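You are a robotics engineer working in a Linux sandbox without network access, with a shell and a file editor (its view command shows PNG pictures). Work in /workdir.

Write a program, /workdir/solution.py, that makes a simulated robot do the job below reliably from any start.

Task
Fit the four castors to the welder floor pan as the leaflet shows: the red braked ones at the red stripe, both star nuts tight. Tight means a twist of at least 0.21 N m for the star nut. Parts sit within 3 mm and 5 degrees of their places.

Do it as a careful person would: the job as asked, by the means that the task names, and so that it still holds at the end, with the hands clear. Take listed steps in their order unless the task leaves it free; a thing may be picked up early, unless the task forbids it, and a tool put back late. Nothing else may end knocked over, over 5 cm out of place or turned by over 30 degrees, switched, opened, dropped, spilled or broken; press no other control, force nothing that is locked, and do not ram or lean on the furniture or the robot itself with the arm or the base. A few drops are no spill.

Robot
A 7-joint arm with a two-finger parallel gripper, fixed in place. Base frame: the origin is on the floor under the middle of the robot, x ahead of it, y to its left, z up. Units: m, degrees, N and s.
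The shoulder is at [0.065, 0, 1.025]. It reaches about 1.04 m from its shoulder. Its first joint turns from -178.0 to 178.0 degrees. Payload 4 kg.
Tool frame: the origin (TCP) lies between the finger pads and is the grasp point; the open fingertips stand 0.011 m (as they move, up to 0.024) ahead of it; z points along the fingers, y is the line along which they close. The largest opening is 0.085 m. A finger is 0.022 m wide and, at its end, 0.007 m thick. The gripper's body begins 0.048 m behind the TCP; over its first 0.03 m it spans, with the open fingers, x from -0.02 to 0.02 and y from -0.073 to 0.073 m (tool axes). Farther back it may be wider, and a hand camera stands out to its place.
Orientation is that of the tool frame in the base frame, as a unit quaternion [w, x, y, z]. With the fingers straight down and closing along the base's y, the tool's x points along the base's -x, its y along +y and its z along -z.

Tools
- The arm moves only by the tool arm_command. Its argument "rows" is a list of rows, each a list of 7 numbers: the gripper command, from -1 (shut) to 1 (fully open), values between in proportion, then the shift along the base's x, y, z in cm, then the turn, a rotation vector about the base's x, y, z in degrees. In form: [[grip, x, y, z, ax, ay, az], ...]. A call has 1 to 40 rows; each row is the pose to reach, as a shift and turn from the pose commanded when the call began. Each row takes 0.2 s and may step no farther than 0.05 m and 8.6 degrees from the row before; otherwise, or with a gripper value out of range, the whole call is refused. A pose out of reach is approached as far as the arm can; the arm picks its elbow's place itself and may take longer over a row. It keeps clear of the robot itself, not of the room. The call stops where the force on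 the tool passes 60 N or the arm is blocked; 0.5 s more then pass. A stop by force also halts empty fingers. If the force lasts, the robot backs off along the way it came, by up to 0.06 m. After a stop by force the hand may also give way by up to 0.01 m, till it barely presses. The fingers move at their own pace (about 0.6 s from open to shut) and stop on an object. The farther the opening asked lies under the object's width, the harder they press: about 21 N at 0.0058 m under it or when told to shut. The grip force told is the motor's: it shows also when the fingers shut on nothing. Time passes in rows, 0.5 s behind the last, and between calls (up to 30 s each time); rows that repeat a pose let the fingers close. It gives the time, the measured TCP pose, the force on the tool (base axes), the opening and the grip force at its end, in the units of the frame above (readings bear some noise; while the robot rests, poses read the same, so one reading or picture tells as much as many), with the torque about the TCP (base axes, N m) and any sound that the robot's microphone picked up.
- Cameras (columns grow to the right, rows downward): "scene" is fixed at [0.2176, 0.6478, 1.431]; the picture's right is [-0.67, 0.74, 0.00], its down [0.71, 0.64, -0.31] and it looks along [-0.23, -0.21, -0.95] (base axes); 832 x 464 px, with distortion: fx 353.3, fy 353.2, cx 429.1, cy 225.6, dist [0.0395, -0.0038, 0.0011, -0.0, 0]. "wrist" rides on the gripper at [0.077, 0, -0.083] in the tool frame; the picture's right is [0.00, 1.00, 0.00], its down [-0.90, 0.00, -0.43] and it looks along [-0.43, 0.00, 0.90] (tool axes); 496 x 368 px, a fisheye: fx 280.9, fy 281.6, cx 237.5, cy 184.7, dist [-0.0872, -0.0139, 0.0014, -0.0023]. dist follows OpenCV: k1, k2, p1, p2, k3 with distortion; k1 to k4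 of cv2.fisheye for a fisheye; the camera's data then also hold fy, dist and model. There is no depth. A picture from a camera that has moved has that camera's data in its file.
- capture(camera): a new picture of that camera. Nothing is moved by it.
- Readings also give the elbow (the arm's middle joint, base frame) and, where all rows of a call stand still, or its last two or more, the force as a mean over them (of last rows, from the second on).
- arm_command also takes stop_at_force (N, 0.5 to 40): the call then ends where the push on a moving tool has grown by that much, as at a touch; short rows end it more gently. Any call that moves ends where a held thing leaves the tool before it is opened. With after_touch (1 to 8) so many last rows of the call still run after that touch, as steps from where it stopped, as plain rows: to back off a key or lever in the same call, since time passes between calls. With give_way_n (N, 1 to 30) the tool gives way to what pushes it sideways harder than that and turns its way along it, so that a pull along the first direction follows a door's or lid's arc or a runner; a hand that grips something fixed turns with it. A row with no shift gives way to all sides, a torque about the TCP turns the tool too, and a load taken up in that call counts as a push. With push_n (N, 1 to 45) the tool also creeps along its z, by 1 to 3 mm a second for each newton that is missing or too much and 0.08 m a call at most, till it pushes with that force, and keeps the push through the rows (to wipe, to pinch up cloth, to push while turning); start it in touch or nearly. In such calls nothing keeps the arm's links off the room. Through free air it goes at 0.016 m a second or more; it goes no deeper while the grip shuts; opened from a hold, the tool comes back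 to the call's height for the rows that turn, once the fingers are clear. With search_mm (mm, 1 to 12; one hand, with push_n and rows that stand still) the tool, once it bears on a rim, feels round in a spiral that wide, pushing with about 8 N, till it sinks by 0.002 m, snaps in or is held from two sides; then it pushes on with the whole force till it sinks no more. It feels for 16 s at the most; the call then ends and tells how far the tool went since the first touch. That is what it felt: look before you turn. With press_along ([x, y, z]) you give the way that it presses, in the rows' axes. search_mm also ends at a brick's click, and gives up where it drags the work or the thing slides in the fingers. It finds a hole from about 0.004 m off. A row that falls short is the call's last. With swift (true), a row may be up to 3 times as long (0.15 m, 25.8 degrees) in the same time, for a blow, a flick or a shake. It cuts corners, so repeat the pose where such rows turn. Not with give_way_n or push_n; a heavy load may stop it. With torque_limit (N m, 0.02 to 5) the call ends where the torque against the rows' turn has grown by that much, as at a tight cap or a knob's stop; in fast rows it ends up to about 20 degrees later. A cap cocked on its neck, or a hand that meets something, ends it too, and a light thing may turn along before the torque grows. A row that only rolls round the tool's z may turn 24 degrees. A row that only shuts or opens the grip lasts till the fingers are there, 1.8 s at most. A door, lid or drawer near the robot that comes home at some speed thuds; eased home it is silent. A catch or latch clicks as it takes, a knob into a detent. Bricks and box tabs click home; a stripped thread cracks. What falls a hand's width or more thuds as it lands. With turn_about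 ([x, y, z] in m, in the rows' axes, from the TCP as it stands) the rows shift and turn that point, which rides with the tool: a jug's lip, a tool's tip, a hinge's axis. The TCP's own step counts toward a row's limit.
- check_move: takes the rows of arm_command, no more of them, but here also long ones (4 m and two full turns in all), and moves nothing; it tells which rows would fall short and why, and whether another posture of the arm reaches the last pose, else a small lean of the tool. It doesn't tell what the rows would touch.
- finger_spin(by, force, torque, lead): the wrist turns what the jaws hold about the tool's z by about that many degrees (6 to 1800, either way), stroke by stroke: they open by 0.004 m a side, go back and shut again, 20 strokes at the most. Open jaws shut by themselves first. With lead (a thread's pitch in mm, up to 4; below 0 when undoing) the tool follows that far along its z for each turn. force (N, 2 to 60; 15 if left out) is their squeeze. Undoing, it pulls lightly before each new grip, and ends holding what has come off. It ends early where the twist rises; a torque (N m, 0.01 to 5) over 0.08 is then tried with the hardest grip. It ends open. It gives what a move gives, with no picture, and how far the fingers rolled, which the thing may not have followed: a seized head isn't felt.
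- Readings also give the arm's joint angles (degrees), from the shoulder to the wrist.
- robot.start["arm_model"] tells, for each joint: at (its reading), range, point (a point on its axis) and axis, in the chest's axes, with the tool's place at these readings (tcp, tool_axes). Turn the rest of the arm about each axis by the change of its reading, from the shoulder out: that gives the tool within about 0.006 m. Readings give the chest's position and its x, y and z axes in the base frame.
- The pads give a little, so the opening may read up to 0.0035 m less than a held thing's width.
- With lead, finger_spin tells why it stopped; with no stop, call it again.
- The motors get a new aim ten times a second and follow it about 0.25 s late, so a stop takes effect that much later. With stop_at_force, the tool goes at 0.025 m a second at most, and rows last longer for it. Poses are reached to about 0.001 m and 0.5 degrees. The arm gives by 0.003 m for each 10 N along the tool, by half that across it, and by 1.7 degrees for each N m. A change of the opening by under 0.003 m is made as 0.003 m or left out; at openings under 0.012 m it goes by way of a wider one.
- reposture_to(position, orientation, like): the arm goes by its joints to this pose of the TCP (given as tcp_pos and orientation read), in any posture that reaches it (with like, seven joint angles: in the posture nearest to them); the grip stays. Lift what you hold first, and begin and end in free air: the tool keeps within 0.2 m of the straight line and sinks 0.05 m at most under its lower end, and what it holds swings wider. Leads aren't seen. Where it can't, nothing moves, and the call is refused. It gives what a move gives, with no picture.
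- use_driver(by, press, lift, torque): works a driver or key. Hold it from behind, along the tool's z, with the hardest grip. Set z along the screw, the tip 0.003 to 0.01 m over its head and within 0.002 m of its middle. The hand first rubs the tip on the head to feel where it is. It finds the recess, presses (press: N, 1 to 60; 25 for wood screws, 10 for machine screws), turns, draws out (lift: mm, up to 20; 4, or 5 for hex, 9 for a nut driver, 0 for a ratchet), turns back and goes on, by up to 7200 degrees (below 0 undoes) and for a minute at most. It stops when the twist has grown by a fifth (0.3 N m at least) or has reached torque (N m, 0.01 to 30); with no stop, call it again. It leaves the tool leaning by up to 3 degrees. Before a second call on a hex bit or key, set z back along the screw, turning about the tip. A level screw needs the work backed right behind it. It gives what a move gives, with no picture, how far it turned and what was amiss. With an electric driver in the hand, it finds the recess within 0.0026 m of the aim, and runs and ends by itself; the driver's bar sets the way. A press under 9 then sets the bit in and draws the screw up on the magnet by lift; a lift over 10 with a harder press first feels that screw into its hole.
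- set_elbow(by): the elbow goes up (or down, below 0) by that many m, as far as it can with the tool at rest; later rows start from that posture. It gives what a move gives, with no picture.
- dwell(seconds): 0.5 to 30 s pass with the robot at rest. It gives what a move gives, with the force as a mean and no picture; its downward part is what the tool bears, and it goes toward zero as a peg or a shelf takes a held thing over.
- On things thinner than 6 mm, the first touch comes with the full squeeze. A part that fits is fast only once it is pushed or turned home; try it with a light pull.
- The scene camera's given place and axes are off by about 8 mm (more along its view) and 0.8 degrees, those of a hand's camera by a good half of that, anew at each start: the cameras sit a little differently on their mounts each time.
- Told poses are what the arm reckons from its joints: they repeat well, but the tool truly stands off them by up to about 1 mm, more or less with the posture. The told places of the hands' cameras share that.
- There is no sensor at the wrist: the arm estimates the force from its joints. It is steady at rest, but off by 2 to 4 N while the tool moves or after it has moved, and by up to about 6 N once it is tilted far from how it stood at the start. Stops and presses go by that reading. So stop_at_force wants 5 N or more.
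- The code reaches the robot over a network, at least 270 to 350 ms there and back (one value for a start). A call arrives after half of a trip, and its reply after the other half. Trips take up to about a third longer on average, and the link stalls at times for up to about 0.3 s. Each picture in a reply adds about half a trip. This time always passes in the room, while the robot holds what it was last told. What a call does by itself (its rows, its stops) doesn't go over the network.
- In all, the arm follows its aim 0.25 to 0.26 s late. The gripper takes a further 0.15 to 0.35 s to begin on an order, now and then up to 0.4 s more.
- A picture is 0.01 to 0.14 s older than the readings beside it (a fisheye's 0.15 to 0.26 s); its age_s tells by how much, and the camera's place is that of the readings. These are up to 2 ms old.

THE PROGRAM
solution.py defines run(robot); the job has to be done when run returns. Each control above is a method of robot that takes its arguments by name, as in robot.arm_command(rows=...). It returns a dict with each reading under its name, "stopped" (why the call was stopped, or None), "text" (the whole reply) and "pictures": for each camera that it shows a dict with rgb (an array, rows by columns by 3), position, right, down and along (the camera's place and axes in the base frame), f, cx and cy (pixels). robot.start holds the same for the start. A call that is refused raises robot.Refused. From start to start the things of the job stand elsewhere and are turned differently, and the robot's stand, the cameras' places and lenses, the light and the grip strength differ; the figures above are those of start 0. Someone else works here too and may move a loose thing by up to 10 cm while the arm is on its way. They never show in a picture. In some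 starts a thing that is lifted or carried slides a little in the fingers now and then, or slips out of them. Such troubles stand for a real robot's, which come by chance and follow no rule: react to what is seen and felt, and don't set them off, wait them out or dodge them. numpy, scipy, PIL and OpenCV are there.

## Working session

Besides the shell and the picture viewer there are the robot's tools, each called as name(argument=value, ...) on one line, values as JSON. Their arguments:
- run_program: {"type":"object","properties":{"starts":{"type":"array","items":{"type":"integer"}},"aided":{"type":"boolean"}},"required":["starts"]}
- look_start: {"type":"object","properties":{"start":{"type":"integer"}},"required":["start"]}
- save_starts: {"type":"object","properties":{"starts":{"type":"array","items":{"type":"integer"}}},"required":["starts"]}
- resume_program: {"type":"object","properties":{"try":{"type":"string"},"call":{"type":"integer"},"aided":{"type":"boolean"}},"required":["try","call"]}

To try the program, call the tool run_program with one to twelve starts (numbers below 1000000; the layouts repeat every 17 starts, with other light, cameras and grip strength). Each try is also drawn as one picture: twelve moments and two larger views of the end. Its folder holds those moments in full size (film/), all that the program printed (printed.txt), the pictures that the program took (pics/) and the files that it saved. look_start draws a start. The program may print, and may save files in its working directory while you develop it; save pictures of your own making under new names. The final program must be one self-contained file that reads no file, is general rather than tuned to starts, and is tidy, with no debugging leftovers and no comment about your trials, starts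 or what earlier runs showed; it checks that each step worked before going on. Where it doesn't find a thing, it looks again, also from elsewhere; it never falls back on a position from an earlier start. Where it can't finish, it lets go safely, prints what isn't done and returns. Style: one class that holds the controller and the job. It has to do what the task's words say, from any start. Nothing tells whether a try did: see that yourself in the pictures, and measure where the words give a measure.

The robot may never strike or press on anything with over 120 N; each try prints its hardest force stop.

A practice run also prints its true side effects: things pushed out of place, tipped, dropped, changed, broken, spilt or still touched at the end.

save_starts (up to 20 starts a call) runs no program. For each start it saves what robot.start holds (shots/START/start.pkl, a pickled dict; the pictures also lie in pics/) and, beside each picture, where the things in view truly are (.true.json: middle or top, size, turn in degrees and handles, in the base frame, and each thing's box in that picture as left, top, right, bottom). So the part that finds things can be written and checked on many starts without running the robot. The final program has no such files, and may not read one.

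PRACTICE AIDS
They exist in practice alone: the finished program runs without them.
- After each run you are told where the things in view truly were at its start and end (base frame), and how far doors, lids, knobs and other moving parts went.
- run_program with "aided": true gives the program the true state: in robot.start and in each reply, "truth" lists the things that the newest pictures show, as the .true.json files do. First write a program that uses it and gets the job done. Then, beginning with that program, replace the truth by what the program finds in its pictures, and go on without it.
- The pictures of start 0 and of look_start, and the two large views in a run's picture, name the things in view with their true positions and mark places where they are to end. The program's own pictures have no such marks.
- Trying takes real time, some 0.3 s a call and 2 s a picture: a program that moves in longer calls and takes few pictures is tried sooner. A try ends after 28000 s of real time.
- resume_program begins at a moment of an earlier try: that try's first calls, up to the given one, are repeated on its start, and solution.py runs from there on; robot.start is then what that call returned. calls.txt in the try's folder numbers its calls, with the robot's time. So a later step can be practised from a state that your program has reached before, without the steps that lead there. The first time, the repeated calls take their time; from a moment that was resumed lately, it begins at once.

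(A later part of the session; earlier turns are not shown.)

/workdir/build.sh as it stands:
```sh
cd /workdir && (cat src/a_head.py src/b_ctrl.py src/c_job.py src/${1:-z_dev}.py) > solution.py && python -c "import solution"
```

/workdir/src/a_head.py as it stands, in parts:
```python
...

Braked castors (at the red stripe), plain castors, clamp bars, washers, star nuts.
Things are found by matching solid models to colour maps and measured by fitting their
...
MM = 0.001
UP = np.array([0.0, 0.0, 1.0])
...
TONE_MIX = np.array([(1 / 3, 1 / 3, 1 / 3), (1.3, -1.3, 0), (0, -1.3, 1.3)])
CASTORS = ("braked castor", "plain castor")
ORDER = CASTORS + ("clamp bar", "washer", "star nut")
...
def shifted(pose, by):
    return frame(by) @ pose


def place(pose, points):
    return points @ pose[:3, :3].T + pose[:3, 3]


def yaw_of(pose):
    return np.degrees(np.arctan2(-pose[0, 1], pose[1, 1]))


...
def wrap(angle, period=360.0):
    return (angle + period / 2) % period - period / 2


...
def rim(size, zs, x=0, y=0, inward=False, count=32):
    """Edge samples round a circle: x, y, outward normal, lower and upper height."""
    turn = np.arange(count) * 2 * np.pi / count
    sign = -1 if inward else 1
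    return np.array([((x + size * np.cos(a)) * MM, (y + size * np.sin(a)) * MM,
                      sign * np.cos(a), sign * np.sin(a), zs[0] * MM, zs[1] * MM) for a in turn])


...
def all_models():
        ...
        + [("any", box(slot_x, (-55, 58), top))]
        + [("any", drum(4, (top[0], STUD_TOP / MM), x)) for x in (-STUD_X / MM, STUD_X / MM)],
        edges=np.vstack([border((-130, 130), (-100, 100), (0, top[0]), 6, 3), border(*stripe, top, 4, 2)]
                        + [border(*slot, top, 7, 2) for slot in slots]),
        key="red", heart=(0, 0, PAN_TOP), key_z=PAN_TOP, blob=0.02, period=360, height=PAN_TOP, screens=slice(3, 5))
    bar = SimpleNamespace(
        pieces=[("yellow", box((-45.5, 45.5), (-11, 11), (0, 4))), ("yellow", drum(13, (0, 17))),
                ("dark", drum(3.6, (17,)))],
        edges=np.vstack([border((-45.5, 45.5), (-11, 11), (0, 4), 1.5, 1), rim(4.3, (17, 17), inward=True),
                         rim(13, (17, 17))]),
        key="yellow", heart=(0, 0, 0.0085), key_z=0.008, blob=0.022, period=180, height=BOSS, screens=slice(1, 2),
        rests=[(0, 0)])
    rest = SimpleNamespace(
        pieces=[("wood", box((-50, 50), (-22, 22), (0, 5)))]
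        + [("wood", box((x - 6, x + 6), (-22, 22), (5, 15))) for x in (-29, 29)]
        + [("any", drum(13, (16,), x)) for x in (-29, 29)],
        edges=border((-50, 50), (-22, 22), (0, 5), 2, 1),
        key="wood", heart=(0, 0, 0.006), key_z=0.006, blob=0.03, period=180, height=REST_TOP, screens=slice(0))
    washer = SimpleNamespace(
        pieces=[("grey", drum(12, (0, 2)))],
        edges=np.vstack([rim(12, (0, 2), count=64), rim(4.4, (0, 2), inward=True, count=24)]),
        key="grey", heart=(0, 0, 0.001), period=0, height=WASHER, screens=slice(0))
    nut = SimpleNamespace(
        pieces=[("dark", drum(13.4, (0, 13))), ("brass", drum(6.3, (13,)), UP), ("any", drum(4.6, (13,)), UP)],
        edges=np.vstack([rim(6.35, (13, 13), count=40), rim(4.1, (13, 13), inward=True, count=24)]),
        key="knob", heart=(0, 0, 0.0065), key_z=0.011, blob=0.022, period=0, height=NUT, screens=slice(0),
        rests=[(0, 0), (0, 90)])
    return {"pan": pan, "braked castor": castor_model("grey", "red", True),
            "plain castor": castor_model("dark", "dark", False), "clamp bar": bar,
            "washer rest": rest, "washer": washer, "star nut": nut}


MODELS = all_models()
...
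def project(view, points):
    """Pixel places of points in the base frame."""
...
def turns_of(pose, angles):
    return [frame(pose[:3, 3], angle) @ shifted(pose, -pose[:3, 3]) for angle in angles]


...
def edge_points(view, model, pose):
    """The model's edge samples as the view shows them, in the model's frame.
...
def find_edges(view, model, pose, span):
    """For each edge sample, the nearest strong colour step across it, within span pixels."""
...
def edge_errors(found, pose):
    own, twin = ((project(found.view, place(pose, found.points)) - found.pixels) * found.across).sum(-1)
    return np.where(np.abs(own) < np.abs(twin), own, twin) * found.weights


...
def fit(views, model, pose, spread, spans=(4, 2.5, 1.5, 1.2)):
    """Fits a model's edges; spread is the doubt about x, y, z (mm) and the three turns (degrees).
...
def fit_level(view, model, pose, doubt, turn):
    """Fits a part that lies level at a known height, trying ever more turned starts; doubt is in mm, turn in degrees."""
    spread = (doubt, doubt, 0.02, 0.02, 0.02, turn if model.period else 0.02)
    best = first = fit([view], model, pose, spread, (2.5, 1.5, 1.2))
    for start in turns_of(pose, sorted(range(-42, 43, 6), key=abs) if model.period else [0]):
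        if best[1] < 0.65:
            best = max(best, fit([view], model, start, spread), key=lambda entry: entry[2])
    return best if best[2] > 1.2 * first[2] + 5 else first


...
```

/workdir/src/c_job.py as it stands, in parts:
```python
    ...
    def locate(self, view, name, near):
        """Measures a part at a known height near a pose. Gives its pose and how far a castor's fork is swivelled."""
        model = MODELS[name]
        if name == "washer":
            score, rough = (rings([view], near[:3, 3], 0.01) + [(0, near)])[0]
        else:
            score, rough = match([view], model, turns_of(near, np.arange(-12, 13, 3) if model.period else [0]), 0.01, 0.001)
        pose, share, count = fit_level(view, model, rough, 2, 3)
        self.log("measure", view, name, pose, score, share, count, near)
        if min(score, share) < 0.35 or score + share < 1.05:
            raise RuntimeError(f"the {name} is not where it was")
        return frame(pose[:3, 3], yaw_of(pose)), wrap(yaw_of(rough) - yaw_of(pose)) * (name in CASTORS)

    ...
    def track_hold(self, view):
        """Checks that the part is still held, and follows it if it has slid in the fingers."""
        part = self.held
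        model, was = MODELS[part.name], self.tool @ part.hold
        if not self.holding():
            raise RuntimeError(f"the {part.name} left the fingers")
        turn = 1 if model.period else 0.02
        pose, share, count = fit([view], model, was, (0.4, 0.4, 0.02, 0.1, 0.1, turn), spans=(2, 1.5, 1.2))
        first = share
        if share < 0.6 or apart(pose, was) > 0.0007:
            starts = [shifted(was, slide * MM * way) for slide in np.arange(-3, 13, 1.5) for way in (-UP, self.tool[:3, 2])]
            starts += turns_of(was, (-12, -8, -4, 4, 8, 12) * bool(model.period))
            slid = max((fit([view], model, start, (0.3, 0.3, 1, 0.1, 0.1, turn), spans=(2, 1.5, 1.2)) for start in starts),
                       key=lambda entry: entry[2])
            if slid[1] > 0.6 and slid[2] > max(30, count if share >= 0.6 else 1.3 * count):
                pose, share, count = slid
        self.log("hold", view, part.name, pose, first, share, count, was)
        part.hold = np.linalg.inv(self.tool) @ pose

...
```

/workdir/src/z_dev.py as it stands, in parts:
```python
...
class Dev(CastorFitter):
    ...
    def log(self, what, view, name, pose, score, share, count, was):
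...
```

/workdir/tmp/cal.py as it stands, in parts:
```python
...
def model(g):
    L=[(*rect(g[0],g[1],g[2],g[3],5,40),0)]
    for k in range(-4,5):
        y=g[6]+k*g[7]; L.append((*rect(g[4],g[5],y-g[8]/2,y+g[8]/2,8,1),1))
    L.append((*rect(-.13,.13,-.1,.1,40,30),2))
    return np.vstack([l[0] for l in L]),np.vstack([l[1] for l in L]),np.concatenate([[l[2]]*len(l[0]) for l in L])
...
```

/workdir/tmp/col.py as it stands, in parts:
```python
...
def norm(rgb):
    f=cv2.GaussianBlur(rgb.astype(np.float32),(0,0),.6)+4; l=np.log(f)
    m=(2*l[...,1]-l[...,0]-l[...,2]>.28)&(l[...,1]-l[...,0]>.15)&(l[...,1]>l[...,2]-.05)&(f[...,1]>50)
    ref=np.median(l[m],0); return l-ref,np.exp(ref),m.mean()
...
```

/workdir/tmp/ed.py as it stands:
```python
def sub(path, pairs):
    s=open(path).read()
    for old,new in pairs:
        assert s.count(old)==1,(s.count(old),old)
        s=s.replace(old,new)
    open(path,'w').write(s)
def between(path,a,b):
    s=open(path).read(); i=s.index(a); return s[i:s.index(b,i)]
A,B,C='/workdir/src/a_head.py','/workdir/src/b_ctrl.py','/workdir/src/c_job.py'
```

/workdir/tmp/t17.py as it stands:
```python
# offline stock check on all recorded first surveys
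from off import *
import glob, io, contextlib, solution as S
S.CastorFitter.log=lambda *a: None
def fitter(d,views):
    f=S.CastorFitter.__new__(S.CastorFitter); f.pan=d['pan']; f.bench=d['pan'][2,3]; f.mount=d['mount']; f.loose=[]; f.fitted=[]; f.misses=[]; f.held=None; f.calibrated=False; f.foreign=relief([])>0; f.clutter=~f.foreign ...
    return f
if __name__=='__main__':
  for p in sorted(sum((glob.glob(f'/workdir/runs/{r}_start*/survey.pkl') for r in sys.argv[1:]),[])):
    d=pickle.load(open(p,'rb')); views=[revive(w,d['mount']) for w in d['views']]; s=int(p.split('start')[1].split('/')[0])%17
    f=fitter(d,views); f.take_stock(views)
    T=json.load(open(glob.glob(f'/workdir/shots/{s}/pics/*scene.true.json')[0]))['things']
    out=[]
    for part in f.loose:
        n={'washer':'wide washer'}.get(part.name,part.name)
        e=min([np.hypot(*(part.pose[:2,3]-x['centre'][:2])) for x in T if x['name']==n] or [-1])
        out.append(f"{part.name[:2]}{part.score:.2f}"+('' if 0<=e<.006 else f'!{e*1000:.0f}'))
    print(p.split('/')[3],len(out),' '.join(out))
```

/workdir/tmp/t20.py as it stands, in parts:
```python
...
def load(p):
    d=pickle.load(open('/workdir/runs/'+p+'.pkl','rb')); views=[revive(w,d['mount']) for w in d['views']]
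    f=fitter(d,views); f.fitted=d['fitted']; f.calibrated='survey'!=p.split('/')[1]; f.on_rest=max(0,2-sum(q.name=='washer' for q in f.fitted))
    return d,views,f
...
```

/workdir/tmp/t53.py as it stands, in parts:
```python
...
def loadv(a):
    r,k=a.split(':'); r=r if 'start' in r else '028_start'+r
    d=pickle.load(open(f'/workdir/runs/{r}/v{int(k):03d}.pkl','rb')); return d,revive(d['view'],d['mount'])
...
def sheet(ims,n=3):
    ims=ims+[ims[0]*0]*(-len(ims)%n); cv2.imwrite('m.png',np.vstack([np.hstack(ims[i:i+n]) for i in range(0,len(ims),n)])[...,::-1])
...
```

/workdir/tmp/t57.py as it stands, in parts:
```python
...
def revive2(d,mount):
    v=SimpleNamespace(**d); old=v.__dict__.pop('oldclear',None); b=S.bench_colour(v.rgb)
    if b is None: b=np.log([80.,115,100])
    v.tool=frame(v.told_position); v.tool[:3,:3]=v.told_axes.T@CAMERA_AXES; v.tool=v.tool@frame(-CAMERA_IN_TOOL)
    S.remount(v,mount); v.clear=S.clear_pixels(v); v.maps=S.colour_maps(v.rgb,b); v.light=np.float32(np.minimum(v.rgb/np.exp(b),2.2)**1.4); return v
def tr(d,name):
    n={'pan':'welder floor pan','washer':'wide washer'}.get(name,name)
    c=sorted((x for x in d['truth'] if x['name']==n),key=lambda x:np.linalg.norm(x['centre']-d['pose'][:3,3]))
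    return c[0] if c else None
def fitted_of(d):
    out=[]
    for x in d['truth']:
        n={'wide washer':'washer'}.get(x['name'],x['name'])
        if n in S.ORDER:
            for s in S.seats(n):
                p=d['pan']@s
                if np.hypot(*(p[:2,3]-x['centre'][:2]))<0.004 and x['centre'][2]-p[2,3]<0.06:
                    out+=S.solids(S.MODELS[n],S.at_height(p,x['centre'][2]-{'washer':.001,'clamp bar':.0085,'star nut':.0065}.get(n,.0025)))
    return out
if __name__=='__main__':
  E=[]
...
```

```bash
cd /workdir/tmp; sed -n '/^  42 /,/^  72 /p' ../runs/028_start67/log.txt | grep -v " pan pan\|^stock" | cut -c1-112; cat > t60.py <<'EOF'
# residuals (mm, outward +) by edge group
from t57 import *
G={'star nut':[(0,40),(40,64)],'washer':[(0,64),(64,88)],'clamp bar':[(0,118),(118,144),(144,176),(176,208)],'plain castor':[(0,132),(132,188),(188,200)],'braked castor':[(0,132),(132,188),(188,200)]}
out={}
for p in sorted(glob.glob('/workdir/runs/028_start*/v*.pkl')):
    d=pickle.load(open(p,'rb'))
    if d['what'] not in('hold','measure'): continue
    v=revive2(d['view'],d['mount']); m=S.MODELS[d['name']]; f=S.find_edges(v,m,d['pose'],2)
    if len(f.numbers)<20: continue
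    e=-S.edge_errors(f,d['pose'])/np.maximum(f.weights,1e-6)
    for g in G[d['name']]:
        k=(f.numbers>=g[0])&(f.numbers<g[1])&(f.weights>.5)
        if k.sum()>4: out.setdefault((d['name'],d['what'],g),[]).append(np.median(e[k]))
for k in sorted(out): print(k,len(out[k]),np.percentile(out[k],[20,50,80]).round(2))
print({n:len(S.MODELS[n].edges) for n in G})
EOF
python t60.py
```

```text
  42 t404 grasp clamp  sc 0.025 sh 0.90 n 107 d [ 0.  -0.1  0. ] -0.0 err [-0.1 -0.1 -0.1]
  43 t417 hold clamp  sc 0.387 sh 0.39 n 46 d [0.1 0.1 0. ] -0.1 err [-0.4 -0.7  0.1]
  45 t423 hold clamp  sc 0.429 sh 0.43 n 51 d [ 0. -0. -0.] 0.1 err [-0.5 -1.2  0. ]
clamp bar down: height -0.7 end 0.0 True
  48 t445 sits clamp  sc 0.610 sh 0.71 n 128 d [-0.1  0.  -0. ] 5.2 err [-0.3 -0.9  0.7]
SETBACK 445 the clamp bar does not sit in its place
  51 t486 sits clamp  sc 0.686 sh 0.77 n 142 d [0.1 0.3 0. ] 4.8 err [-0.5 -0.5  0.8]
INSPECT 52 t502 clamp  sc 0.49 askew True tilt 0 foot 19 err [-0.8 -1.  -3.5] true tilt 0
INSPECT 53 t529 clamp  sc 0.49 askew True tilt 0 foot 19 err [-1.  -1.  -3.5] true tilt 0
INSPECT 54 t559 clamp  sc 0.17 askew True tilt 0 foot -2 err [-253.8  228.   -24.5] true tilt 0
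righting: cost 0.8 width 0.026 leans -5 -5
INSPECT 55 t633 clamp  sc 0.84 askew False tilt 0 foot 0 err [-1.  -1.  -0.1] true tilt 0
clamp bar cost 1.5 lean 0 twists -48 84 
  56 t640 measure clamp  sc 0.880 sh 0.83 n 146 d [0.1 0.4 0. ] -0.7 err [-0.9 -0.6 -0.1]
  57 t651 grasp clamp  sc 0.026 sh 0.77 n 114 d [ 0.1  0.1 -0. ] 0.1 err [-0.8 -0.5 -0.1]
  58 t667 hold clamp  sc 0.420 sh 0.74 n 111 d [ 0.1 -0.3 -0.4] 3.3 err [-0.8 -0.8 -0.7]
  60 t673 hold clamp  sc 0.698 sh 0.70 n 104 d [ 0.1 -0.  -0. ] 0.1 err [-0.5 -0.7 -0.2]
clamp bar down: height -0.4 end 0.0 True
  63 t693 sits clamp  sc 0.657 sh 0.60 n 106 d [-0.6  0.3  0. ] 0.0 err [-1.2 -0.7 -0.1]
washer cost 4.2 lean 0 twists -31 36 
  64 t708 measure washer sc 0.796 sh 0.99 n 87 d [ 0.1  0.3 -0. ] 0.0 err [-0.5  0.3  0.4]
  65 t718 grasp washer sc 0.023 sh 0.98 n 57 d [ 0.6 -0.6  0. ] 0.0 err [-1.  -0.3  0.4]
SETBACK 730 the washer left the fingers
  68 t773 sits washer sc -0.149 sh 0.26 n 23 d [ 0.3 -0.6  0. ] -0.0 err [ -0.7  -2.1 -23.6]
washer cost 4.2 lean 0 twists -8 36 
  69 t779 measure washer sc 0.782 sh 0.95 n 84 d [ 0.7  0.3 -0. ] -0.0 err [-0.7 -0.7  0.4]
  70 t790 grasp washer sc 0.024 sh 0.93 n 57 d [ 0.1 -0.4  0. ] 0.0 err [-0.5 -0.1  0.4]
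  71 t796 hold washer sc 0.852 sh 0.85 n 52 d [-0.3  0.3  0. ] 0.0 err [-0.6 -0.2 -0.1]
('braked castor', 'hold', (0, 132)) 41 [-0.18 -0.08  0.06]
('braked castor', 'hold', (132, 188)) 39 [-0.23  0.04  0.26]
('braked castor', 'hold', (188, 200)) 27 [-0.15 -0.07  0.08]
('braked castor', 'measure', (0, 132)) 24 [-0.21 -0.1  -0.06]
('braked castor', 'measure', (132, 188)) 24 [0.03 0.12 0.19]
('braked castor', 'measure', (188, 200)) 24 [-0.29 -0.21 -0.11]
('clamp bar', 'hold', (0, 118)) 44 [-0.08  0.09  0.15]
('clamp bar', 'hold', (118, 144)) 45 [-0.1   0.3   0.58]
('clamp bar', 'hold', (144, 176)) 46 [-0.52 -0.4  -0.29]
('clamp bar', 'hold', (176, 208)) 33 [-0.25  0.28  0.63]
('clamp bar', 'measure', (0, 118)) 23 [-0.22 -0.08 -0.  ]
('clamp bar', 'measure', (118, 144)) 23 [-0.45 -0.17  0.05]
('clamp bar', 'measure', (144, 176)) 23 [-0.22 -0.12  0.06]
('clamp bar', 'measure', (176, 208)) 23 [-0.26 -0.11 -0.  ]
('plain castor', 'hold', (0, 132)) 48 [0.09 0.29 0.43]
('plain castor', 'hold', (132, 188)) 45 [0.01 0.22 0.45]
('plain castor', 'hold', (188, 200)) 43 [-0.17 -0.02  0.09]
('plain castor', 'measure', (0, 132)) 39 [-0.16 -0.05  0.14]
('plain castor', 'measure', (132, 188)) 14 [-0.36 -0.05  0.11]
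('plain castor', 'measure', (188, 200)) 37 [-0.38 -0.23 -0.13]
('star nut', 'hold', (0, 40)) 36 [-0.49 -0.43 -0.26]
('star nut', 'hold', (40, 64)) 36 [-0.62 -0.46 -0.37]
('star nut', 'measure', (0, 40)) 19 [-0.24 -0.18 -0.1 ]
('star nut', 'measure', (40, 64)) 19 [-0.22 -0.01  0.11]
('washer', 'hold', (0, 64)) 39 [-0.22 -0.02  0.23]
('washer', 'hold', (64, 88)) 39 [-0.46 -0.31 -0.21]
('washer', 'measure', (0, 64)) 21 [-0.23 -0.14 -0.08]
('washer', 'measure', (64, 88)) 21 [-0.28 -0.12 -0.03]
{'star nut': 64, 'washer': 88, 'clamp bar': 208, 'plain castor': 200, 'braked castor': 200}
```

```bash
cd /workdir/tmp; sed -n '/^  71 /,/^  82 /p' ../runs/028_start67/log.txt | grep -v " pan pan\|^stock" | cut -c1-112; grep -h "left the fingers" -B3 ../runs/02[2-9]*/log.txt | grep "grasp\|left" | cut -c1-60; python - <<'EOF'
import sys; sys.path.insert(0,'/workdir/tmp')
from t53 import *
import os; os.chdir('/workdir/tmp')
ims=[]
for a in ('67:65','67:68','67:70','67:73'):
    try: d,v=loadv(a)
    except Exception as e: print(e); continue
    ims.append(np.clip(255*(v.rgb/255.)**0.7,0,255).astype(np.uint8)); print(a,d['what'],[(x['centre'],x['tilt']) for x in d['truth'] if x['name']=='wide washer'])
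sheet(ims,2)
EOF
```

```text
  71 t796 hold washer sc 0.852 sh 0.85 n 52 d [-0.3  0.3  0. ] 0.0 err [-0.6 -0.2 -0.1]
  stop: 801 stopped in row 7: the held thing left the tool; the commanded pose is now the measured one
SETBACK 801 the washer left the fingers
SETBACK 831 no washer can be reached
SETBACK 873 no washer can be reached
SETBACK 912 no washer can be reached
SETBACK 951 no washer can be reached
SETBACK 988 no washer can be reached
SETBACK 1025 no washer can be reached
SETBACK 1061 no washer can be reached
SETBACK 1097 no washer can be reached
SETBACK 1135 no washer can be reached
  65 t718 grasp washer sc 0.023 sh 0.98 n 57 d [ 0.6 -0.6  0
SETBACK 730 the washer left the fingers
  stop: 801 stopped in row 7: the held thing left the tool; 
SETBACK 801 the washer left the fingers
67:65 grasp [([0.169, 0.411, 0.746], 2), ([0.218, 0.382, 0.746], 0)]
67:68 sits [([0.339, 0.388, 0.794], 90), ([0.218, 0.382, 0.746], 0)]
67:70 grasp [([0.339, 0.388, 0.794], 90), ([0.218, 0.381, 0.746], 2)]
67:73 pan [([0.333, 0.416, 0.756], 154), ([0.364, 0.388, 0.755], 157)]
```

View /workdir/tmp/m.png

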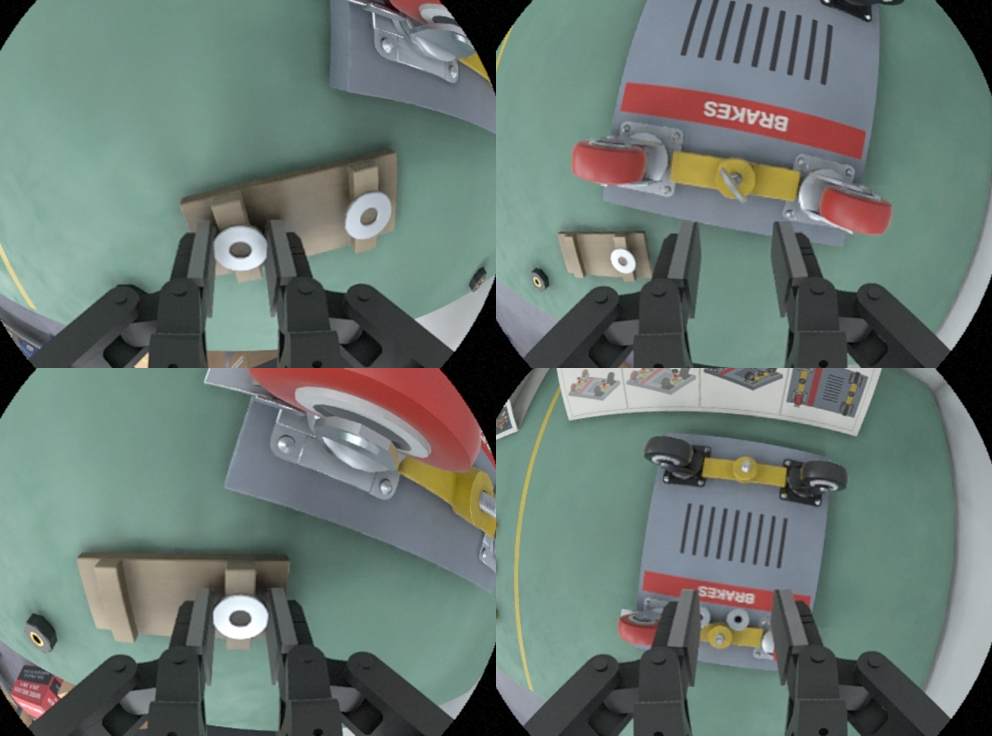

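```bash
cd /workdir/tmp; cat > e65.py <<'EOF'
from ed import *
sub(A,[('rim(4.3, (17, 17), inward=True)','rim(4.4, (17, 17), inward=True)'),('rim(4.4, (0, 2), inward=True, count=24)','rim(4.47, (0, 2), inward=True, count=24)'),
('rim(6.35, (13, 13), count=40), rim(4.1, (13, 13)','rim(6.27, (13, 13), count=40), rim(4.18, (13, 13)'),
('''    best = first = fit([view], model, pose, spread, (2.5, 1.5, 1.2))
    for start in turns_of(pose, sorted(range(-42, 43, 6), key=abs) if model.period else [0]):
        if best[1] < 0.65:
            best = max(best, fit([view], model, start, spread), key=lambda entry: entry[2])
    return best if best[2] > 1.2 * first[2] + 5 else first
''','''    starts = turns_of(pose, sorted(range(-42, 43, 6), key=abs) if model.period else [0])
    return bettered(fit([view], model, pose, spread, (2.5, 1.5, 1.2)), (fit([view], model, s, spread) for s in starts), 0.65)


def bettered(first, others, enough):
    """The first fit, unless another is clearly stronger; no more are made once enough of the edges agree."""
    best = first
    while best[1] < enough and (other := next(others, None)):
        best = max(best, other, key=lambda entry: entry[2])
    return best if best[2] > 1.2 * first[2] + 5 else first
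''')])
s=open(C).read()
a=s.index('        pose, share, count = fit([view], model, was, (0.4, 0.4'); b=s.index('        self.log("hold"')
s=s[:a]+'''        starts = [shifted(was, slide * MM * way) for slide in np.arange(-3, 13, 1.5) for way in (-UP, self.tool[:3, 2])]
        starts += turns_of(was, (-12, -8, -4, 4, 8, 12) * bool(model.period))
        others = (fit([view], model, start, (0.3, 0.3, 1, 0.1, 0.1, turn), (2, 1.5, 1.2)) for start in starts)
        first = fit([view], model, was, (0.4, 0.4, 0.02, 0.1, 0.1, turn), (2, 1.5, 1.2))
        pose, share, count = bettered(first, others, 0.9)
        first = first[1]
'''+s[b:]
s=s.replace('if min(score, share) < 0.35 or score + share < 1.05:','if score < 0.4 or share < 0.3 or score + share < 0.9:')
open(C,'w').write(s)
EOF
python e65.py; (cd ..; sh build.sh); export OMP_NUM_THREADS=1 OPENBLAS_NUM_THREADS=1; time python t58.py hold
```

```text
27:43:035 hold plain OK  sc0.61 sh0.61 n25 | xy 0.9 z -4.8 yaw 0.3 | old 1.1 -4.8 0.0 tilt 0
27:43:046 hold plain OK  sc0.53 sh0.53 n43 | xy 0.1 z -3.2 yaw 0.2 | old 0.4 -3.2 -0.1 tilt 1
27:46:025 hold brake OK  sc0.58 sh0.58 n41 | xy 1.6 z 2.4 yaw 3.9 | old 1.7 2.4 3.6 tilt 1
27:46:027 hold brake OK  sc0.57 sh0.57 n39 | xy 2.2 z 2.1 yaw 3.8 | old 2.3 2.1 3.7 tilt 1
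27:46:058 hold plain OK  sc0.38 sh0.63 n47 | xy 0.7 z -3.6 yaw 2.0 | old 0.7 -1.5 2.4 tilt 3
27:46:066 hold plain OK  sc0.61 sh0.85 n96 | xy 1.1 z -2.7 yaw 1.0 | old 1.0 -2.9 1.0 tilt 1
27:46:068 hold plain OK  sc0.70 sh0.70 n61 | xy 0.6 z -2.7 yaw 0.5 | old 0.9 -2.7 1.2 tilt 1
27:47:031 hold plain OK  sc0.01 sh0.18 n15 | xy 15.0 z -8.5 yaw -0.3 | old 15.0 1.6 0.3 tilt 21
27:47:044 hold plain OK  sc0.70 sh0.70 n57 | xy 1.1 z -2.4 yaw -0.3 | old 1.2 -2.4 -0.2 tilt 1
27:47:050 hold plain OK  sc0.01 sh0.01 n0 | xy 14.9 z 1.4 yaw 0.0 | old 14.9 1.4 0.1 tilt 21
27:47:055 hold plain OK  sc0.56 sh0.56 n27 | xy 0.4 z -3.0 yaw -0.5 | old 0.4 -3.0 -0.4 tilt 1
27:48:043 hold plain OK  sc0.54 sh0.77 n65 | xy 0.9 z -2.9 yaw 0.0 | old 0.8 -0.0 -0.0 tilt 1
27:52:023 hold brake OK  sc0.63 sh0.63 n51 | xy 0.3 z -3.1 yaw -0.2 | old 0.3 -3.1 -0.2 tilt 0
27:52:035 hold plain OK  sc0.42 sh0.42 n35 | xy 1.1 z -0.6 yaw 3.2 | old 0.7 -0.6 3.3 tilt 0
27:52:037 hold plain OK  sc0.58 sh0.58 n30 | xy 1.4 z -0.6 yaw 3.1 | old 1.5 -0.6 3.4 tilt 0
28:60:048 hold plain OK  sc0.67 sh0.67 n41 | xy 0.4 z -3.1 yaw -0.1 | old 0.5 -3.1 -0.6 tilt 1
28:60:054 hold plain OK  sc0.05 sh0.72 n34 | xy 0.2 z -3.3 yaw -0.6 | old 0.8 -1.5 -0.3 tilt 4
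28:60:057 hold plain OK  sc0.48 sh0.74 n27 | xy 0.4 z -2.5 yaw -0.9 | old 0.5 0.5 -0.3 tilt 1
28:62:030 hold plain OK  sc0.69 sh0.69 n65 | xy 1.0 z -2.4 yaw 0.6 | old 1.2 -2.4 0.6 tilt 0
28:62:036 hold plain OK  sc0.02 sh0.02 n0 | xy 15.1 z 5.8 yaw -1.1 | old 15.2 5.8 -1.2 tilt 21
28:62:063 hold plain OK  sc0.26 sh0.38 n16 | xy 1.7 z 2.6 yaw 0.4 | old 1.3 0.2 -0.4 tilt 1
28:62:095 hold washe OK  sc0.67 sh0.67 n37 | xy 2.1 z -0.6 yaw 0.0 | old 2.3 -0.6 0.0 tilt 3
28:63:019 hold plain OK  sc0.41 sh0.78 n64 | xy 0.8 z -2.3 yaw -0.2 | old 0.7 -2.2 -0.0 tilt 0
28:64:003 hold brake OK  sc0.17 sh0.17 n2 | xy 0.5 z 2.4 yaw -0.1 | old 0.7 2.4 0.1 tilt 0
28:64:005 hold brake OK  sc0.33 sh0.59 n10 | xy 0.7 z -2.4 yaw 0.2 | old 0.5 2.1 -0.2 tilt 1
28:64:009 hold brake OK  sc0.42 sh0.59 n10 | xy 0.1 z -3.2 yaw 0.8 | old 0.2 2.2 0.9 tilt 0
28:64:013 hold brake OK  sc0.47 sh0.47 n9 | xy 0.6 z 2.3 yaw -0.4 | old 0.6 2.3 -0.2 tilt 0
28:64:027 hold plain OK  sc0.06 sh0.19 n9 | xy 15.6 z -7.1 yaw -1.4 | old 15.6 3.1 -1.1 tilt 21
28:64:032 hold plain OK  sc0.79 sh0.79 n58 | xy 0.8 z -2.7 yaw -0.1 | old 0.8 -2.7 -0.8 tilt 2
28:64:038 hold plain OK  sc0.06 sh0.06 n1 | xy 15.5 z 1.9 yaw 0.1 | old 15.6 1.9 0.2 tilt 22
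28:64:047 hold plain OK  sc0.65 sh0.65 n24 | xy 0.6 z -2.3 yaw 0.1 | old 0.7 -2.3 -0.0 tilt 0
28:65:027 hold plain OK  sc0.21 sh0.70 n60 | xy 0.7 z -3.6 yaw 0.4 | old 1.1 -3.5 0.4 tilt 1
28:65:029 hold plain OK  sc0.61 sh0.61 n32 | xy 0.7 z -2.5 yaw 0.9 | old 1.1 -2.5 1.1 tilt 0
28:66:005 hold brake OK  sc0.37 sh0.70 n34 | xy 0.5 z -2.4 yaw -0.2 | old 0.4 -0.6 -0.7 tilt 0
28:66:011 hold brake OK  sc0.13 sh0.23 n14 | xy 10.2 z -5.8 yaw 0.5 | old 10.1 1.6 -0.2 tilt 15
28:66:022 hold plain OK  sc0.41 sh0.80 n91 | xy 0.8 z -4.1 yaw -0.6 | old 0.6 -4.2 -0.6 tilt 0
28:66:024 hold plain OK  sc0.56 sh0.56 n46 | xy 0.6 z -3.3 yaw 0.6 | old 0.6 -3.3 -0.4 tilt 1
28:66:030 hold plain OK  sc0.19 sh0.19 n9 | xy 16.2 z 1.9 yaw 2.0 | old 16.2 1.9 2.0 tilt 22
28:66:048 hold plain OK  sc0.58 sh0.58 n50 | xy 1.8 z -0.9 yaw 0.9 | old 1.7 -0.9 0.7 tilt 0
28:67:021 hold plain OK  sc0.67 sh0.67 n65 | xy 0.2 z -2.7 yaw -1.2 | old 0.3 -2.7 -0.2 tilt 0
28:67:029 hold plain OK  sc0.83 sh0.83 n78 | xy 0.8 z -2.5 yaw 0.5 | old 0.8 -2.5 0.4 tilt 0
28:68:011 hold brake OK  sc0.16 sh0.16 n9 | xy 10.3 z 1.9 yaw -0.0 | old 10.3 1.9 -0.2 tilt 16
28:68:041 hold plain OK  sc0.52 sh0.80 n79 | xy 0.7 z -2.3 yaw -0.3 | old 0.7 -3.2 -0.1 tilt 1
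28:69:003 hold brake OK  sc0.28 sh0.58 n65 | xy 2.1 z -4.4 yaw 0.4 | old 1.8 -0.9 -0.4 tilt 6
28:69:011 hold brake OK  sc0.35 sh0.58 n46 | xy 2.1 z -1.4 yaw 0.3 | old 2.0 1.9 0.3 tilt 7
28:70:021 hold plain OK  sc0.79 sh0.79 n65 | xy 0.7 z -2.9 yaw -0.2 | old 0.8 -2.9 -0.3 tilt 0
28:70:029 hold plain OK  sc0.83 sh0.83 n24 | xy 0.5 z -2.2 yaw -0.3 | old 0.5 -2.2 0.1 tilt 0
28:70:035 hold clamp OK  sc0.36 sh0.36 n41 | xy 0.7 z -1.1 yaw -5.8 | old 0.8 -1.1 -5.9 tilt 0
29:50:024 hold plain OK  sc0.77 sh0.77 n80 | xy 0.6 z -2.3 yaw -0.8 | old 0.4 -2.3 -0.6 tilt 3
29:50:032 hold plain OK  sc0.82 sh0.82 n73 | xy 0.5 z -3.3 yaw 0.3 | old 0.6 -3.3 -0.2 tilt 0
hold braked 72 sh [0.17 0.53 0.71] n [ 2.  7. 44.] yaw rms 0.5
hold plain  72 sh [0.35 0.55 0.7 ] n [10. 24. 50.] yaw rms 0.7
hold clamp  49 sh [0.46 0.57 0.73] n [47. 70. 98.] yaw rms 0.5
hold washer 42 sh [0.56 0.73 0.79] n [25. 29. 38.] yaw rms 0.0
hold star n 40 sh [0.62 0.68 0.8 ] n [35. 41. 51.] yaw rms 0.0
real	3m52.632s
user	7m33.433s
sys	0m4.238s
```

```bash
cd /workdir/tmp; cat > t61.py <<'EOF'
from t57 import *
def pic(v,m,pose,label,k=3,size=(490,330)):
    im=cv2.resize(np.clip(255*(v.rgb/190.)**0.7,0,255).astype(np.uint8),None,fx=k,fy=k,interpolation=cv2.INTER_CUBIC)
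    f=S.find_edges(v,m,pose,2.5); e=np.abs(S.edge_errors(f,pose))/f.weights
    p,_,_=S.edge_points(v,m,pose); px=(S.project(v,S.place(pose,p))+.5)*k-.5
    for x,y in px: cv2.circle(im,(int(round(x)),int(round(y))),0,(255,0,255),-1)
    for (x,y),o in zip((f.pixels+.5)*k-.5,e): cv2.circle(im,(int(round(x)),int(round(y))),1,(0,255,0) if o<.8 else (255,160,0),-1)
    c=px.mean(0)-(0,50*(m.height>.05)); im=cv2.getRectSubPix(im,size,(float(round(c[0]))-.5,float(round(c[1]))-.5)); cv2.putText(im,label,(4,14),0,0.5,(255,255,0),1); return im
if __name__=='__main__':
  ims=[]
  for a in sys.argv[1:]:
    d,_=loadv(a); v=revive2(d['view'],d['mount']); m=S.MODELS[d['name']]
    ims+=[pic(v,m,d['was'],a+' was'),pic(v,m,d['pose'],a+' fit')]
  sheet(ims,2)
EOF
python t61.py 66:22 63:19 70:35
```

```text
(no output)
```

View /workdir/tmp/m.png

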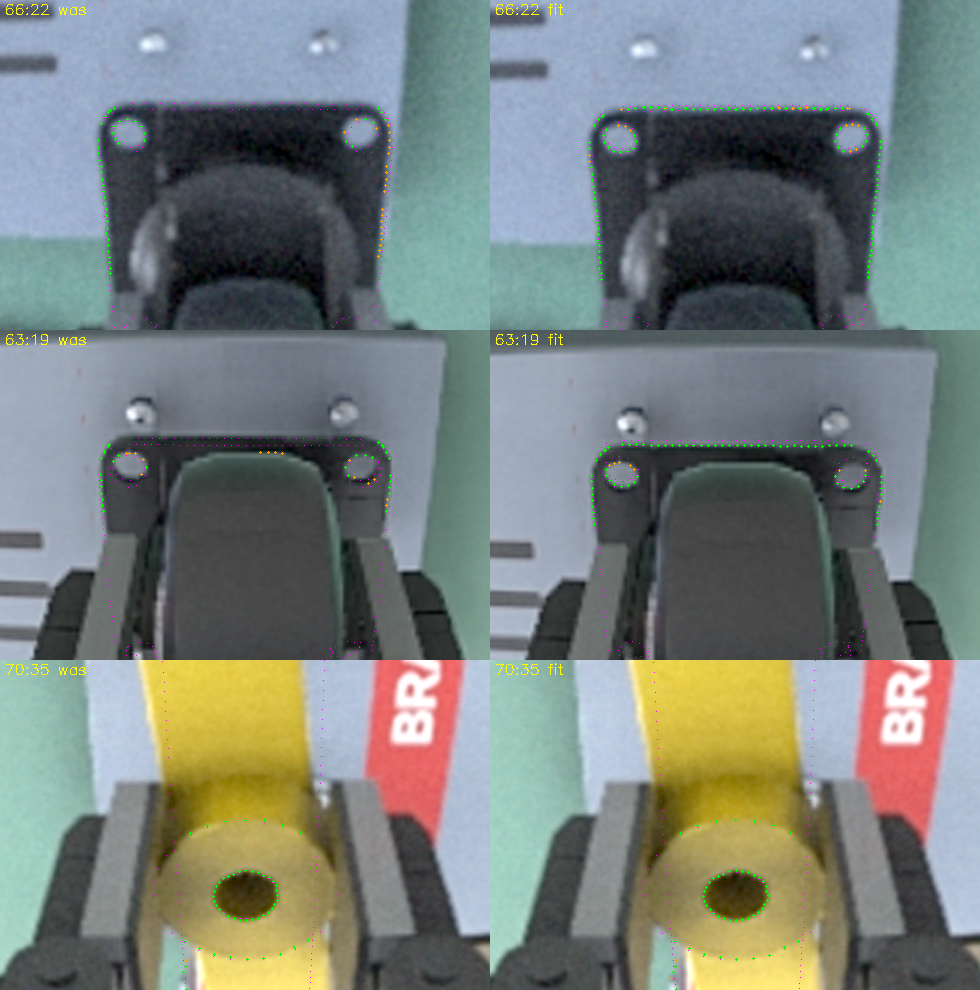

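```bash
cd /workdir/tmp; cat > t62.py <<'EOF'
from t57 import *
import multiprocessing as mp
DZ={'washer':.001,'clamp bar':.0085,'star nut':.0065}
def variants(v,m,was):
    turn=2 if m.period else .02; sp=(3,2,1.5,1.2); out={}
    out['none']=(was,0,0)
    out['A']=S.fit([v],m,was,(.4,.4,.02,.1,.1,turn),(2,1.5,1.2))
    out['B']=S.fit([v],m,was,(.8,.8,.02,.1,.1,turn),sp)
    out['C']=S.fit([v],m,was,(.8,.8,.5,.1,.1,turn),sp)
    out['D']=S.fit([v],m,was,(.8,.8,1.5,.1,.1,turn),sp)
    out['E']=S.fit([v],m,was,(1.2,1.2,.3,1,1,turn),(4,2.5,1.5,1.2))
    return out
def one(a):
    p,bias=a; d=pickle.load(open(p,'rb'))
    if d['what']!='hold': return None
    k=int(p[-7:-4]); prev=pickle.load(open(p[:-7]+'%03d.pkl'%(k-1),'rb')) if os.path.exists(p[:-7]+'%03d.pkl'%(k-1)) else None
    if not prev or prev['what']!='grasp': return None
    name=d['name']; t=tr(d,name); v=revive2(d['view'],d['mount']); m=S.MODELS[name]
    if t is None or t['tilt']>10: return None
    x=v.tool[:3,0]*(1,1,0); x/=np.linalg.norm(x); B=np.array([x,np.cross(S.UP,x),S.UP]); r={}
    for key,(pose,sh,n) in dict(variants(v,m,d['was']),old=(d['pose'],0,0)).items():
        r[key]=np.r_[B@((pose[:3,3]+DZ.get(name,.0025)*S.UP-t['centre'])*1000-bias),S.wrap(S.yaw_of(pose)-t['yaw'],90)*bool(m.period),sh]
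    return name,t['tilt'],r
import os
if __name__=='__main__':
    cv2.setNumThreads(1); jobs=[]
    for run in sorted(glob.glob('/workdir/runs/02[2-9]_start*')):
        e=[np.array(m.group(1).split(),float) for m in re.finditer(r'pan pan .*err \[(.*)\]',open(run+'/log.txt').read())]
        if len(e)>8: jobs+=[(p,np.median(e,0)) for p in sorted(glob.glob(run+'/v*.pkl'))]
    R=[r for r in mp.Pool(2).map(one,jobs,8) if r]
    for n in S.ORDER:
        rs=[r for r in R if r[0]==n]; print(n,len(rs),'tilts',np.bincount([r[1] for r in rs]))
        for key in rs[0][2]:
            a=np.array([r[2][key] for r in rs]); print('  ',key.ljust(4),'mean',a.mean(0).round(2),'rms',np.sqrt((a[:,:4]**2).mean(0)).round(2),'max xy %.1f'%np.hypot(a[:,0],a[:,1]).max())
EOF
export OMP_NUM_THREADS=1 OPENBLAS_NUM_THREADS=1; time python t62.py
```

```text
Traceback (most recent call last):
  File "/workdir/tmp/t62.py", line 28, in <module>
    e=[np.array(m.group(1).split(),float) for m in re.finditer(r'pan pan .*err \[(.*)\]',open(run+'/log.txt').read())]
                                                                                         ~~~~^^^^^^^^^^^^^^^^
FileNotFoundError: [Errno 2] No such file or directory: '/workdir/runs/022_start41/log.txt'

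real	0m0.586s
user	0m0.514s
sys	0m0.072s
```

```bash
cd /workdir/tmp; sed -i "s#sorted(glob.glob('/workdir/runs/02\[2-9\]_start\*'))#[p[:-8] for p in sorted(glob.glob('/workdir/runs/02[0-9]_start*/log.txt'))]#" t62.py; export OMP_NUM_THREADS=1 OPENBLAS_NUM_THREADS=1; time python t62.py
```

```text
braked castor 45 tilts [28 12  2  1  0  0  1  1]
   none mean [-0.23 -0.21  0.68 -0.04  0.  ] rms [0.78 0.51 1.89 0.63] max xy 2.3
   A    mean [-0.19 -0.22  0.68 -0.01  0.51] rms [0.75 0.56 1.89 0.73] max xy 2.3
   B    mean [-0.12 -0.25  0.68  0.07  0.54] rms [0.69 0.63 1.89 0.64] max xy 2.5
   C    mean [-0.11 -0.24  0.57  0.01  0.55] rms [0.7  0.61 1.85 0.62] max xy 2.5
   D    mean [-0.22 -0.25  0.13  0.04  0.57] rms [0.72 0.59 1.55 0.58] max xy 2.3
   E    mean [-0.11 -0.35  0.64  0.07  0.54] rms [0.72 0.72 1.88 0.61] max xy 2.5
   old  mean [-0.18 -0.21 -0.35 -0.08  0.  ] rms [0.75 0.52 1.06 0.47] max xy 2.4
plain castor 49 tilts [33 12  1  2  1]
   none mean [-0.1  -0.29  0.13  0.19  0.  ] rms [1.09 0.53 1.36 1.27] max xy 5.5
   A    mean [-0.01 -0.31  0.13  0.12  0.48] rms [1.08 0.55 1.36 1.18] max xy 5.5
   B    mean [ 0.06 -0.31  0.13  0.03  0.52] rms [1.08 0.57 1.36 0.98] max xy 5.4
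   C    mean [-0.06 -0.33 -0.25  0.05  0.59] rms [1.05 0.59 1.5  1.03] max xy 5.5
   D    mean [-0.2  -0.31 -0.91 -0.05  0.63] rms [0.99 0.54 1.68 0.9 ] max xy 5.5
   E    mean [ 0.08 -0.31 -0.01 -0.01  0.57] rms [1.12 0.54 1.4  1.1 ] max xy 6.0
   old  mean [-0.06 -0.31 -1.81  0.25  0.  ] rms [0.68 0.55 2.22 1.16] max xy 2.5
clamp bar 34 tilts [29  5]
   none mean [ 0.18 -0.19 -0.41 -0.88  0.  ] rms [0.5  0.51 0.61 2.28] max xy 2.2
   A    mean [ 0.13 -0.17 -0.41 -0.75  0.66] rms [0.53 0.5  0.62 2.23] max xy 2.2
   B    mean [ 0.13 -0.18 -0.41 -0.74  0.67] rms [0.5  0.51 0.62 2.15] max xy 2.0
   C    mean [ 0.08 -0.17 -0.45 -0.74  0.68] rms [0.44 0.51 0.71 2.15] max xy 2.0
   D    mean [ 0.09 -0.18 -0.43 -0.74  0.69] rms [0.45 0.51 0.82 2.15] max xy 2.0
   E    mean [ 0.08 -0.13 -0.41 -0.48  0.75] rms [0.55 0.48 0.62 1.69] max xy 2.3
   old  mean [ 0.15 -0.15 -0.46 -0.3   0.  ] rms [0.54 0.5  0.74 1.45] max xy 2.4
washer 29 tilts [ 2  9 13  5]
   none mean [-0.03 -0.29 -0.87  0.    0.  ] rms [0.72 0.52 0.97 0.  ] max xy 3.4
   A    mean [-0.02 -0.25 -0.87  0.    0.82] rms [0.74 0.45 0.97 0.  ] max xy 3.1
   B    mean [-0.02 -0.24 -0.87  0.    0.81] rms [0.75 0.44 0.97 0.  ] max xy 3.1
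   C    mean [ 0.02 -0.24 -0.81  0.    0.82] rms [0.73 0.43 0.92 0.  ] max xy 3.0
   D    mean [ 0.12 -0.23 -0.68  0.    0.82] rms [0.69 0.44 0.82 0.  ] max xy 2.9
   E    mean [-0.02 -0.24 -0.86  0.    0.84] rms [0.75 0.44 0.96 0.  ] max xy 3.1
   old  mean [-0.11 -0.24 -0.87  0.    0.  ] rms [0.76 0.48 0.97 0.  ] max xy 3.1
star nut 26 tilts [19  7]
   none mean [ 0.08 -0.28 -0.7   0.    0.  ] rms [0.36 0.43 0.81 0.  ] max xy 1.1
   A    mean [ 0.1  -0.24 -0.7   0.    0.81] rms [0.39 0.43 0.81 0.  ] max xy 1.2
   B    mean [ 0.1  -0.23 -0.7   0.    0.8 ] rms [0.4  0.44 0.81 0.  ] max xy 1.2
   C    mean [ 0.04 -0.22 -0.77  0.    0.8 ] rms [0.39 0.44 0.87 0.  ] max xy 1.2
   D    mean [-0.09 -0.23 -0.95  0.    0.81] rms [0.41 0.43 1.05 0.  ] max xy 1.1
   E    mean [ 0.1  -0.25 -0.73  0.    0.81] rms [0.39 0.43 0.84 0.  ] max xy 1.2
   old  mean [ 0.07 -0.28 -0.7   0.    0.  ] rms [0.38 0.43 0.81 0.  ] max xy 1.1
real	0m52.043s
user	1m33.052s
sys	0m7.584s
```

```bash
cd /workdir/tmp; cat > e66.py <<'EOF'
from ed import *
sub(C,[('np.arange(-3, 13, 1.5) for way','range(-2, 13, 2) for way'),('(-12, -8, -4, 4, 8, 12) * bool(model.period))','(-3, 3, -6, 6, -9, 9, -12, 12) * bool(model.period))'),
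('turn = 1 if model.period else 0.02','turn, spans = 2 if model.period else 0.02, (3, 2, 1.5, 1.2)'),
('(0.3, 0.3, 1, 0.1, 0.1, turn), (2, 1.5, 1.2))','(0.4, 0.4, 1, 0.1, 0.1, turn), spans)'),
('(0.4, 0.4, 0.02, 0.1, 0.1, turn), (2, 1.5, 1.2))','(0.8, 0.8, 0.5, 0.1, 0.1, turn), spans)')])
EOF
python e66.py; (cd ..; sh build.sh); python - <<'EOF'
import pickle,glob,re,numpy as np
last=None; log=open('/workdir/runs/028_start62/log.txt').read()
for p in sorted(glob.glob('/workdir/runs/028_start62/v*.pkl')):
    d=pickle.load(open(p,'rb')); t=[x for x in d['truth'] if x['name']=='welder floor pan']
    if t:
        c=np.r_[t[0]['centre'][:2],t[0]['yaw']/1000]
        if last is not None and np.abs(c-last).max()>0.0025: print(p[-7:-4],((c-last)*1000).round())
        last=c
EOF
grep -v "^  [0-9]* t[0-9]* \(pan\|hold\|grasp\)\|^stock\| down: " ../runs/028_start62/log.txt | sed -n '7,45p' | cut -c1-105; cat t44.py | head -20
```

```text
108 [3. 3. 0.]
109 [3. 2. 0.]
111 [3. 1. 0.]
132 [4. 3. 0.]
134 [3. 2. 0.]
  16 t201 sits braked sc 0.350 sh 0.76 n 115 d [ 0.   0.9 -0. ] 0.5 err [-1.6 -0.4  0.2]
plain castor cost 0.6 lean 10 twists -22 58 
  17 t218 measure plain  sc 0.583 sh 0.43 n 65 d [-1.5 -0.1 -0. ] 1.4 err [-1.5 -0.1  0.7]
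SETBACK 218 the plain castor is not where it was
INSPECT 19 t290 plain  sc 0.61 askew False tilt 0 foot 0 err [-0.  -0.8  0.2] true tilt 0
plain castor cost 0.6 lean 10 twists -24 59 
  20 t297 measure plain  sc 0.530 sh 0.41 n 61 d [-1.5 -0.3 -0. ] 3.7 err [-1.5 -0.3  0.7]
SETBACK 297 the plain castor is not where it was
INSPECT 22 t369 plain  sc 0.73 askew True tilt 0 foot -2 err [-0.8 -0.6 -2. ] true tilt 0
righting: cost 0.2 width 0.02 leans 10 10
INSPECT 23 t435 plain  sc 0.69 askew True tilt 0 foot -2 err [-1.6 -0.8 -2. ] true tilt 0
righting: cost 0.0 width 0.02 leans 0 0
INSPECT 24 t501 plain  sc 0.69 askew True tilt 0 foot -2 err [-1.  -1.6 -2. ] true tilt 0
righting: cost 0.0 width 0.0497 leans 0 0
INSPECT 25 t574 plain  sc 0.69 askew False tilt 0 foot 0 err [-1.5 -1.   0.2] true tilt 0
plain castor cost 0.1 lean 0 twists 45 68 
  26 t582 measure plain  sc 0.740 sh 0.48 n 79 d [ 0.8  0.6 -0. ] -2.5 err [-0.2 -0.4  0.7]
  33 t625 sits plain  sc 0.680 sh 0.65 n 106 d [ 0.5 -0.1 -0. ] 0.1 err [-0.3 -0.4  0.2]
plain castor cost 5.0 lean 15 twists 16 -62 staged
  34 t637 measure plain  sc 0.708 sh 0.55 n 72 d [-0.3 -0.9 -0. ] -3.7 err [-2.3 -0.9  0.7]
plain castor cost 0.0 lean 0 twists 35 54 
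  37 t694 measure plain  sc 0.590 sh 0.40 n 58 d [1.1 1.1 0. ] -6.9 err [-0.9  0.1  0.7]
SETBACK 694 the plain castor is not where it was
INSPECT 39 t772 plain  sc 0.66 askew False tilt 0 foot 0 err [-0.6 -0.6  0.2] true tilt 0
plain castor cost 0.0 lean 0 twists 33 54 
  40 t779 measure plain  sc 0.570 sh 0.38 n 57 d [ 0.6  0.2 -0. ] -0.0 err [-0.4  0.2  0.7]
SETBACK 779 the plain castor is not where it was
INSPECT 42 t856 plain  sc 0.75 askew True tilt 0 foot -2 err [-0.6 -1.  -2. ] true tilt 0
righting: cost 0.0 width 0.02 leans 0 0
INSPECT 43 t925 plain  sc 0.77 askew True tilt 0 foot -2 err [-0.2 -1.8 -2. ] true tilt 0
righting: cost 0.0 width 0.0497 leans 0 0
INSPECT 44 t1002 plain  sc 0.75 askew True tilt 2 foot -2 err [-0.2  0.6 -0.5] true tilt 0
righting: cost 0.0 width 0.02 leans 0 0
INSPECT 45 t1079 plain  sc 0.80 askew True tilt 2 foot -2 err [-1.  -0.  -0.5] true tilt 0
righting: cost 1.4 width 0.02 leans 25 25
INSPECT 46 t1155 plain  sc 0.79 askew True tilt 2 foot -2 err [-0.4  0.  -0.5] true tilt 0
righting: cost 4.0 width 0.0497 leans 0 0
INSPECT 47 t1230 plain  sc 0.73 askew True tilt 0 foot -2 err [-0.2 -0.  -2. ] true tilt 0
righting: cost 1.3 width 0.02 leans 25 25
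from off import *
ims=[]
for a in sys.argv[1:]:
    run,k=a.split(':')
    d=pickle.load(open(f'/workdir/runs/{run}/insp{int(k):03d}.pkl','rb'))
    vs=[revive(w,d['mount']) for w in d['views']]
    model=MODELS[d['name']]; heart=heart_of(model,d['pose']); row=[]
    for v in vs:
        im=cv2.resize(v.rgb,None,fx=2,fy=2,interpolation=cv2.INTER_CUBIC)
        for s in solids(model,d['pose'])[:6]:
            cv2.polylines(im,[cv2.convexHull(np.rint((project(v,s)+.5)*2-.5).astype(np.int32))],True,(255,255,0),1)
        c=(project(v,heart)+.5)*2-.5
        row.append(cv2.getRectSubPix(im,(330,330),(float(c[0]),float(c[1]))))
    ims.append(np.hstack(row))
cv2.imwrite('m.png',np.vstack(ims)[...,::-1])
```

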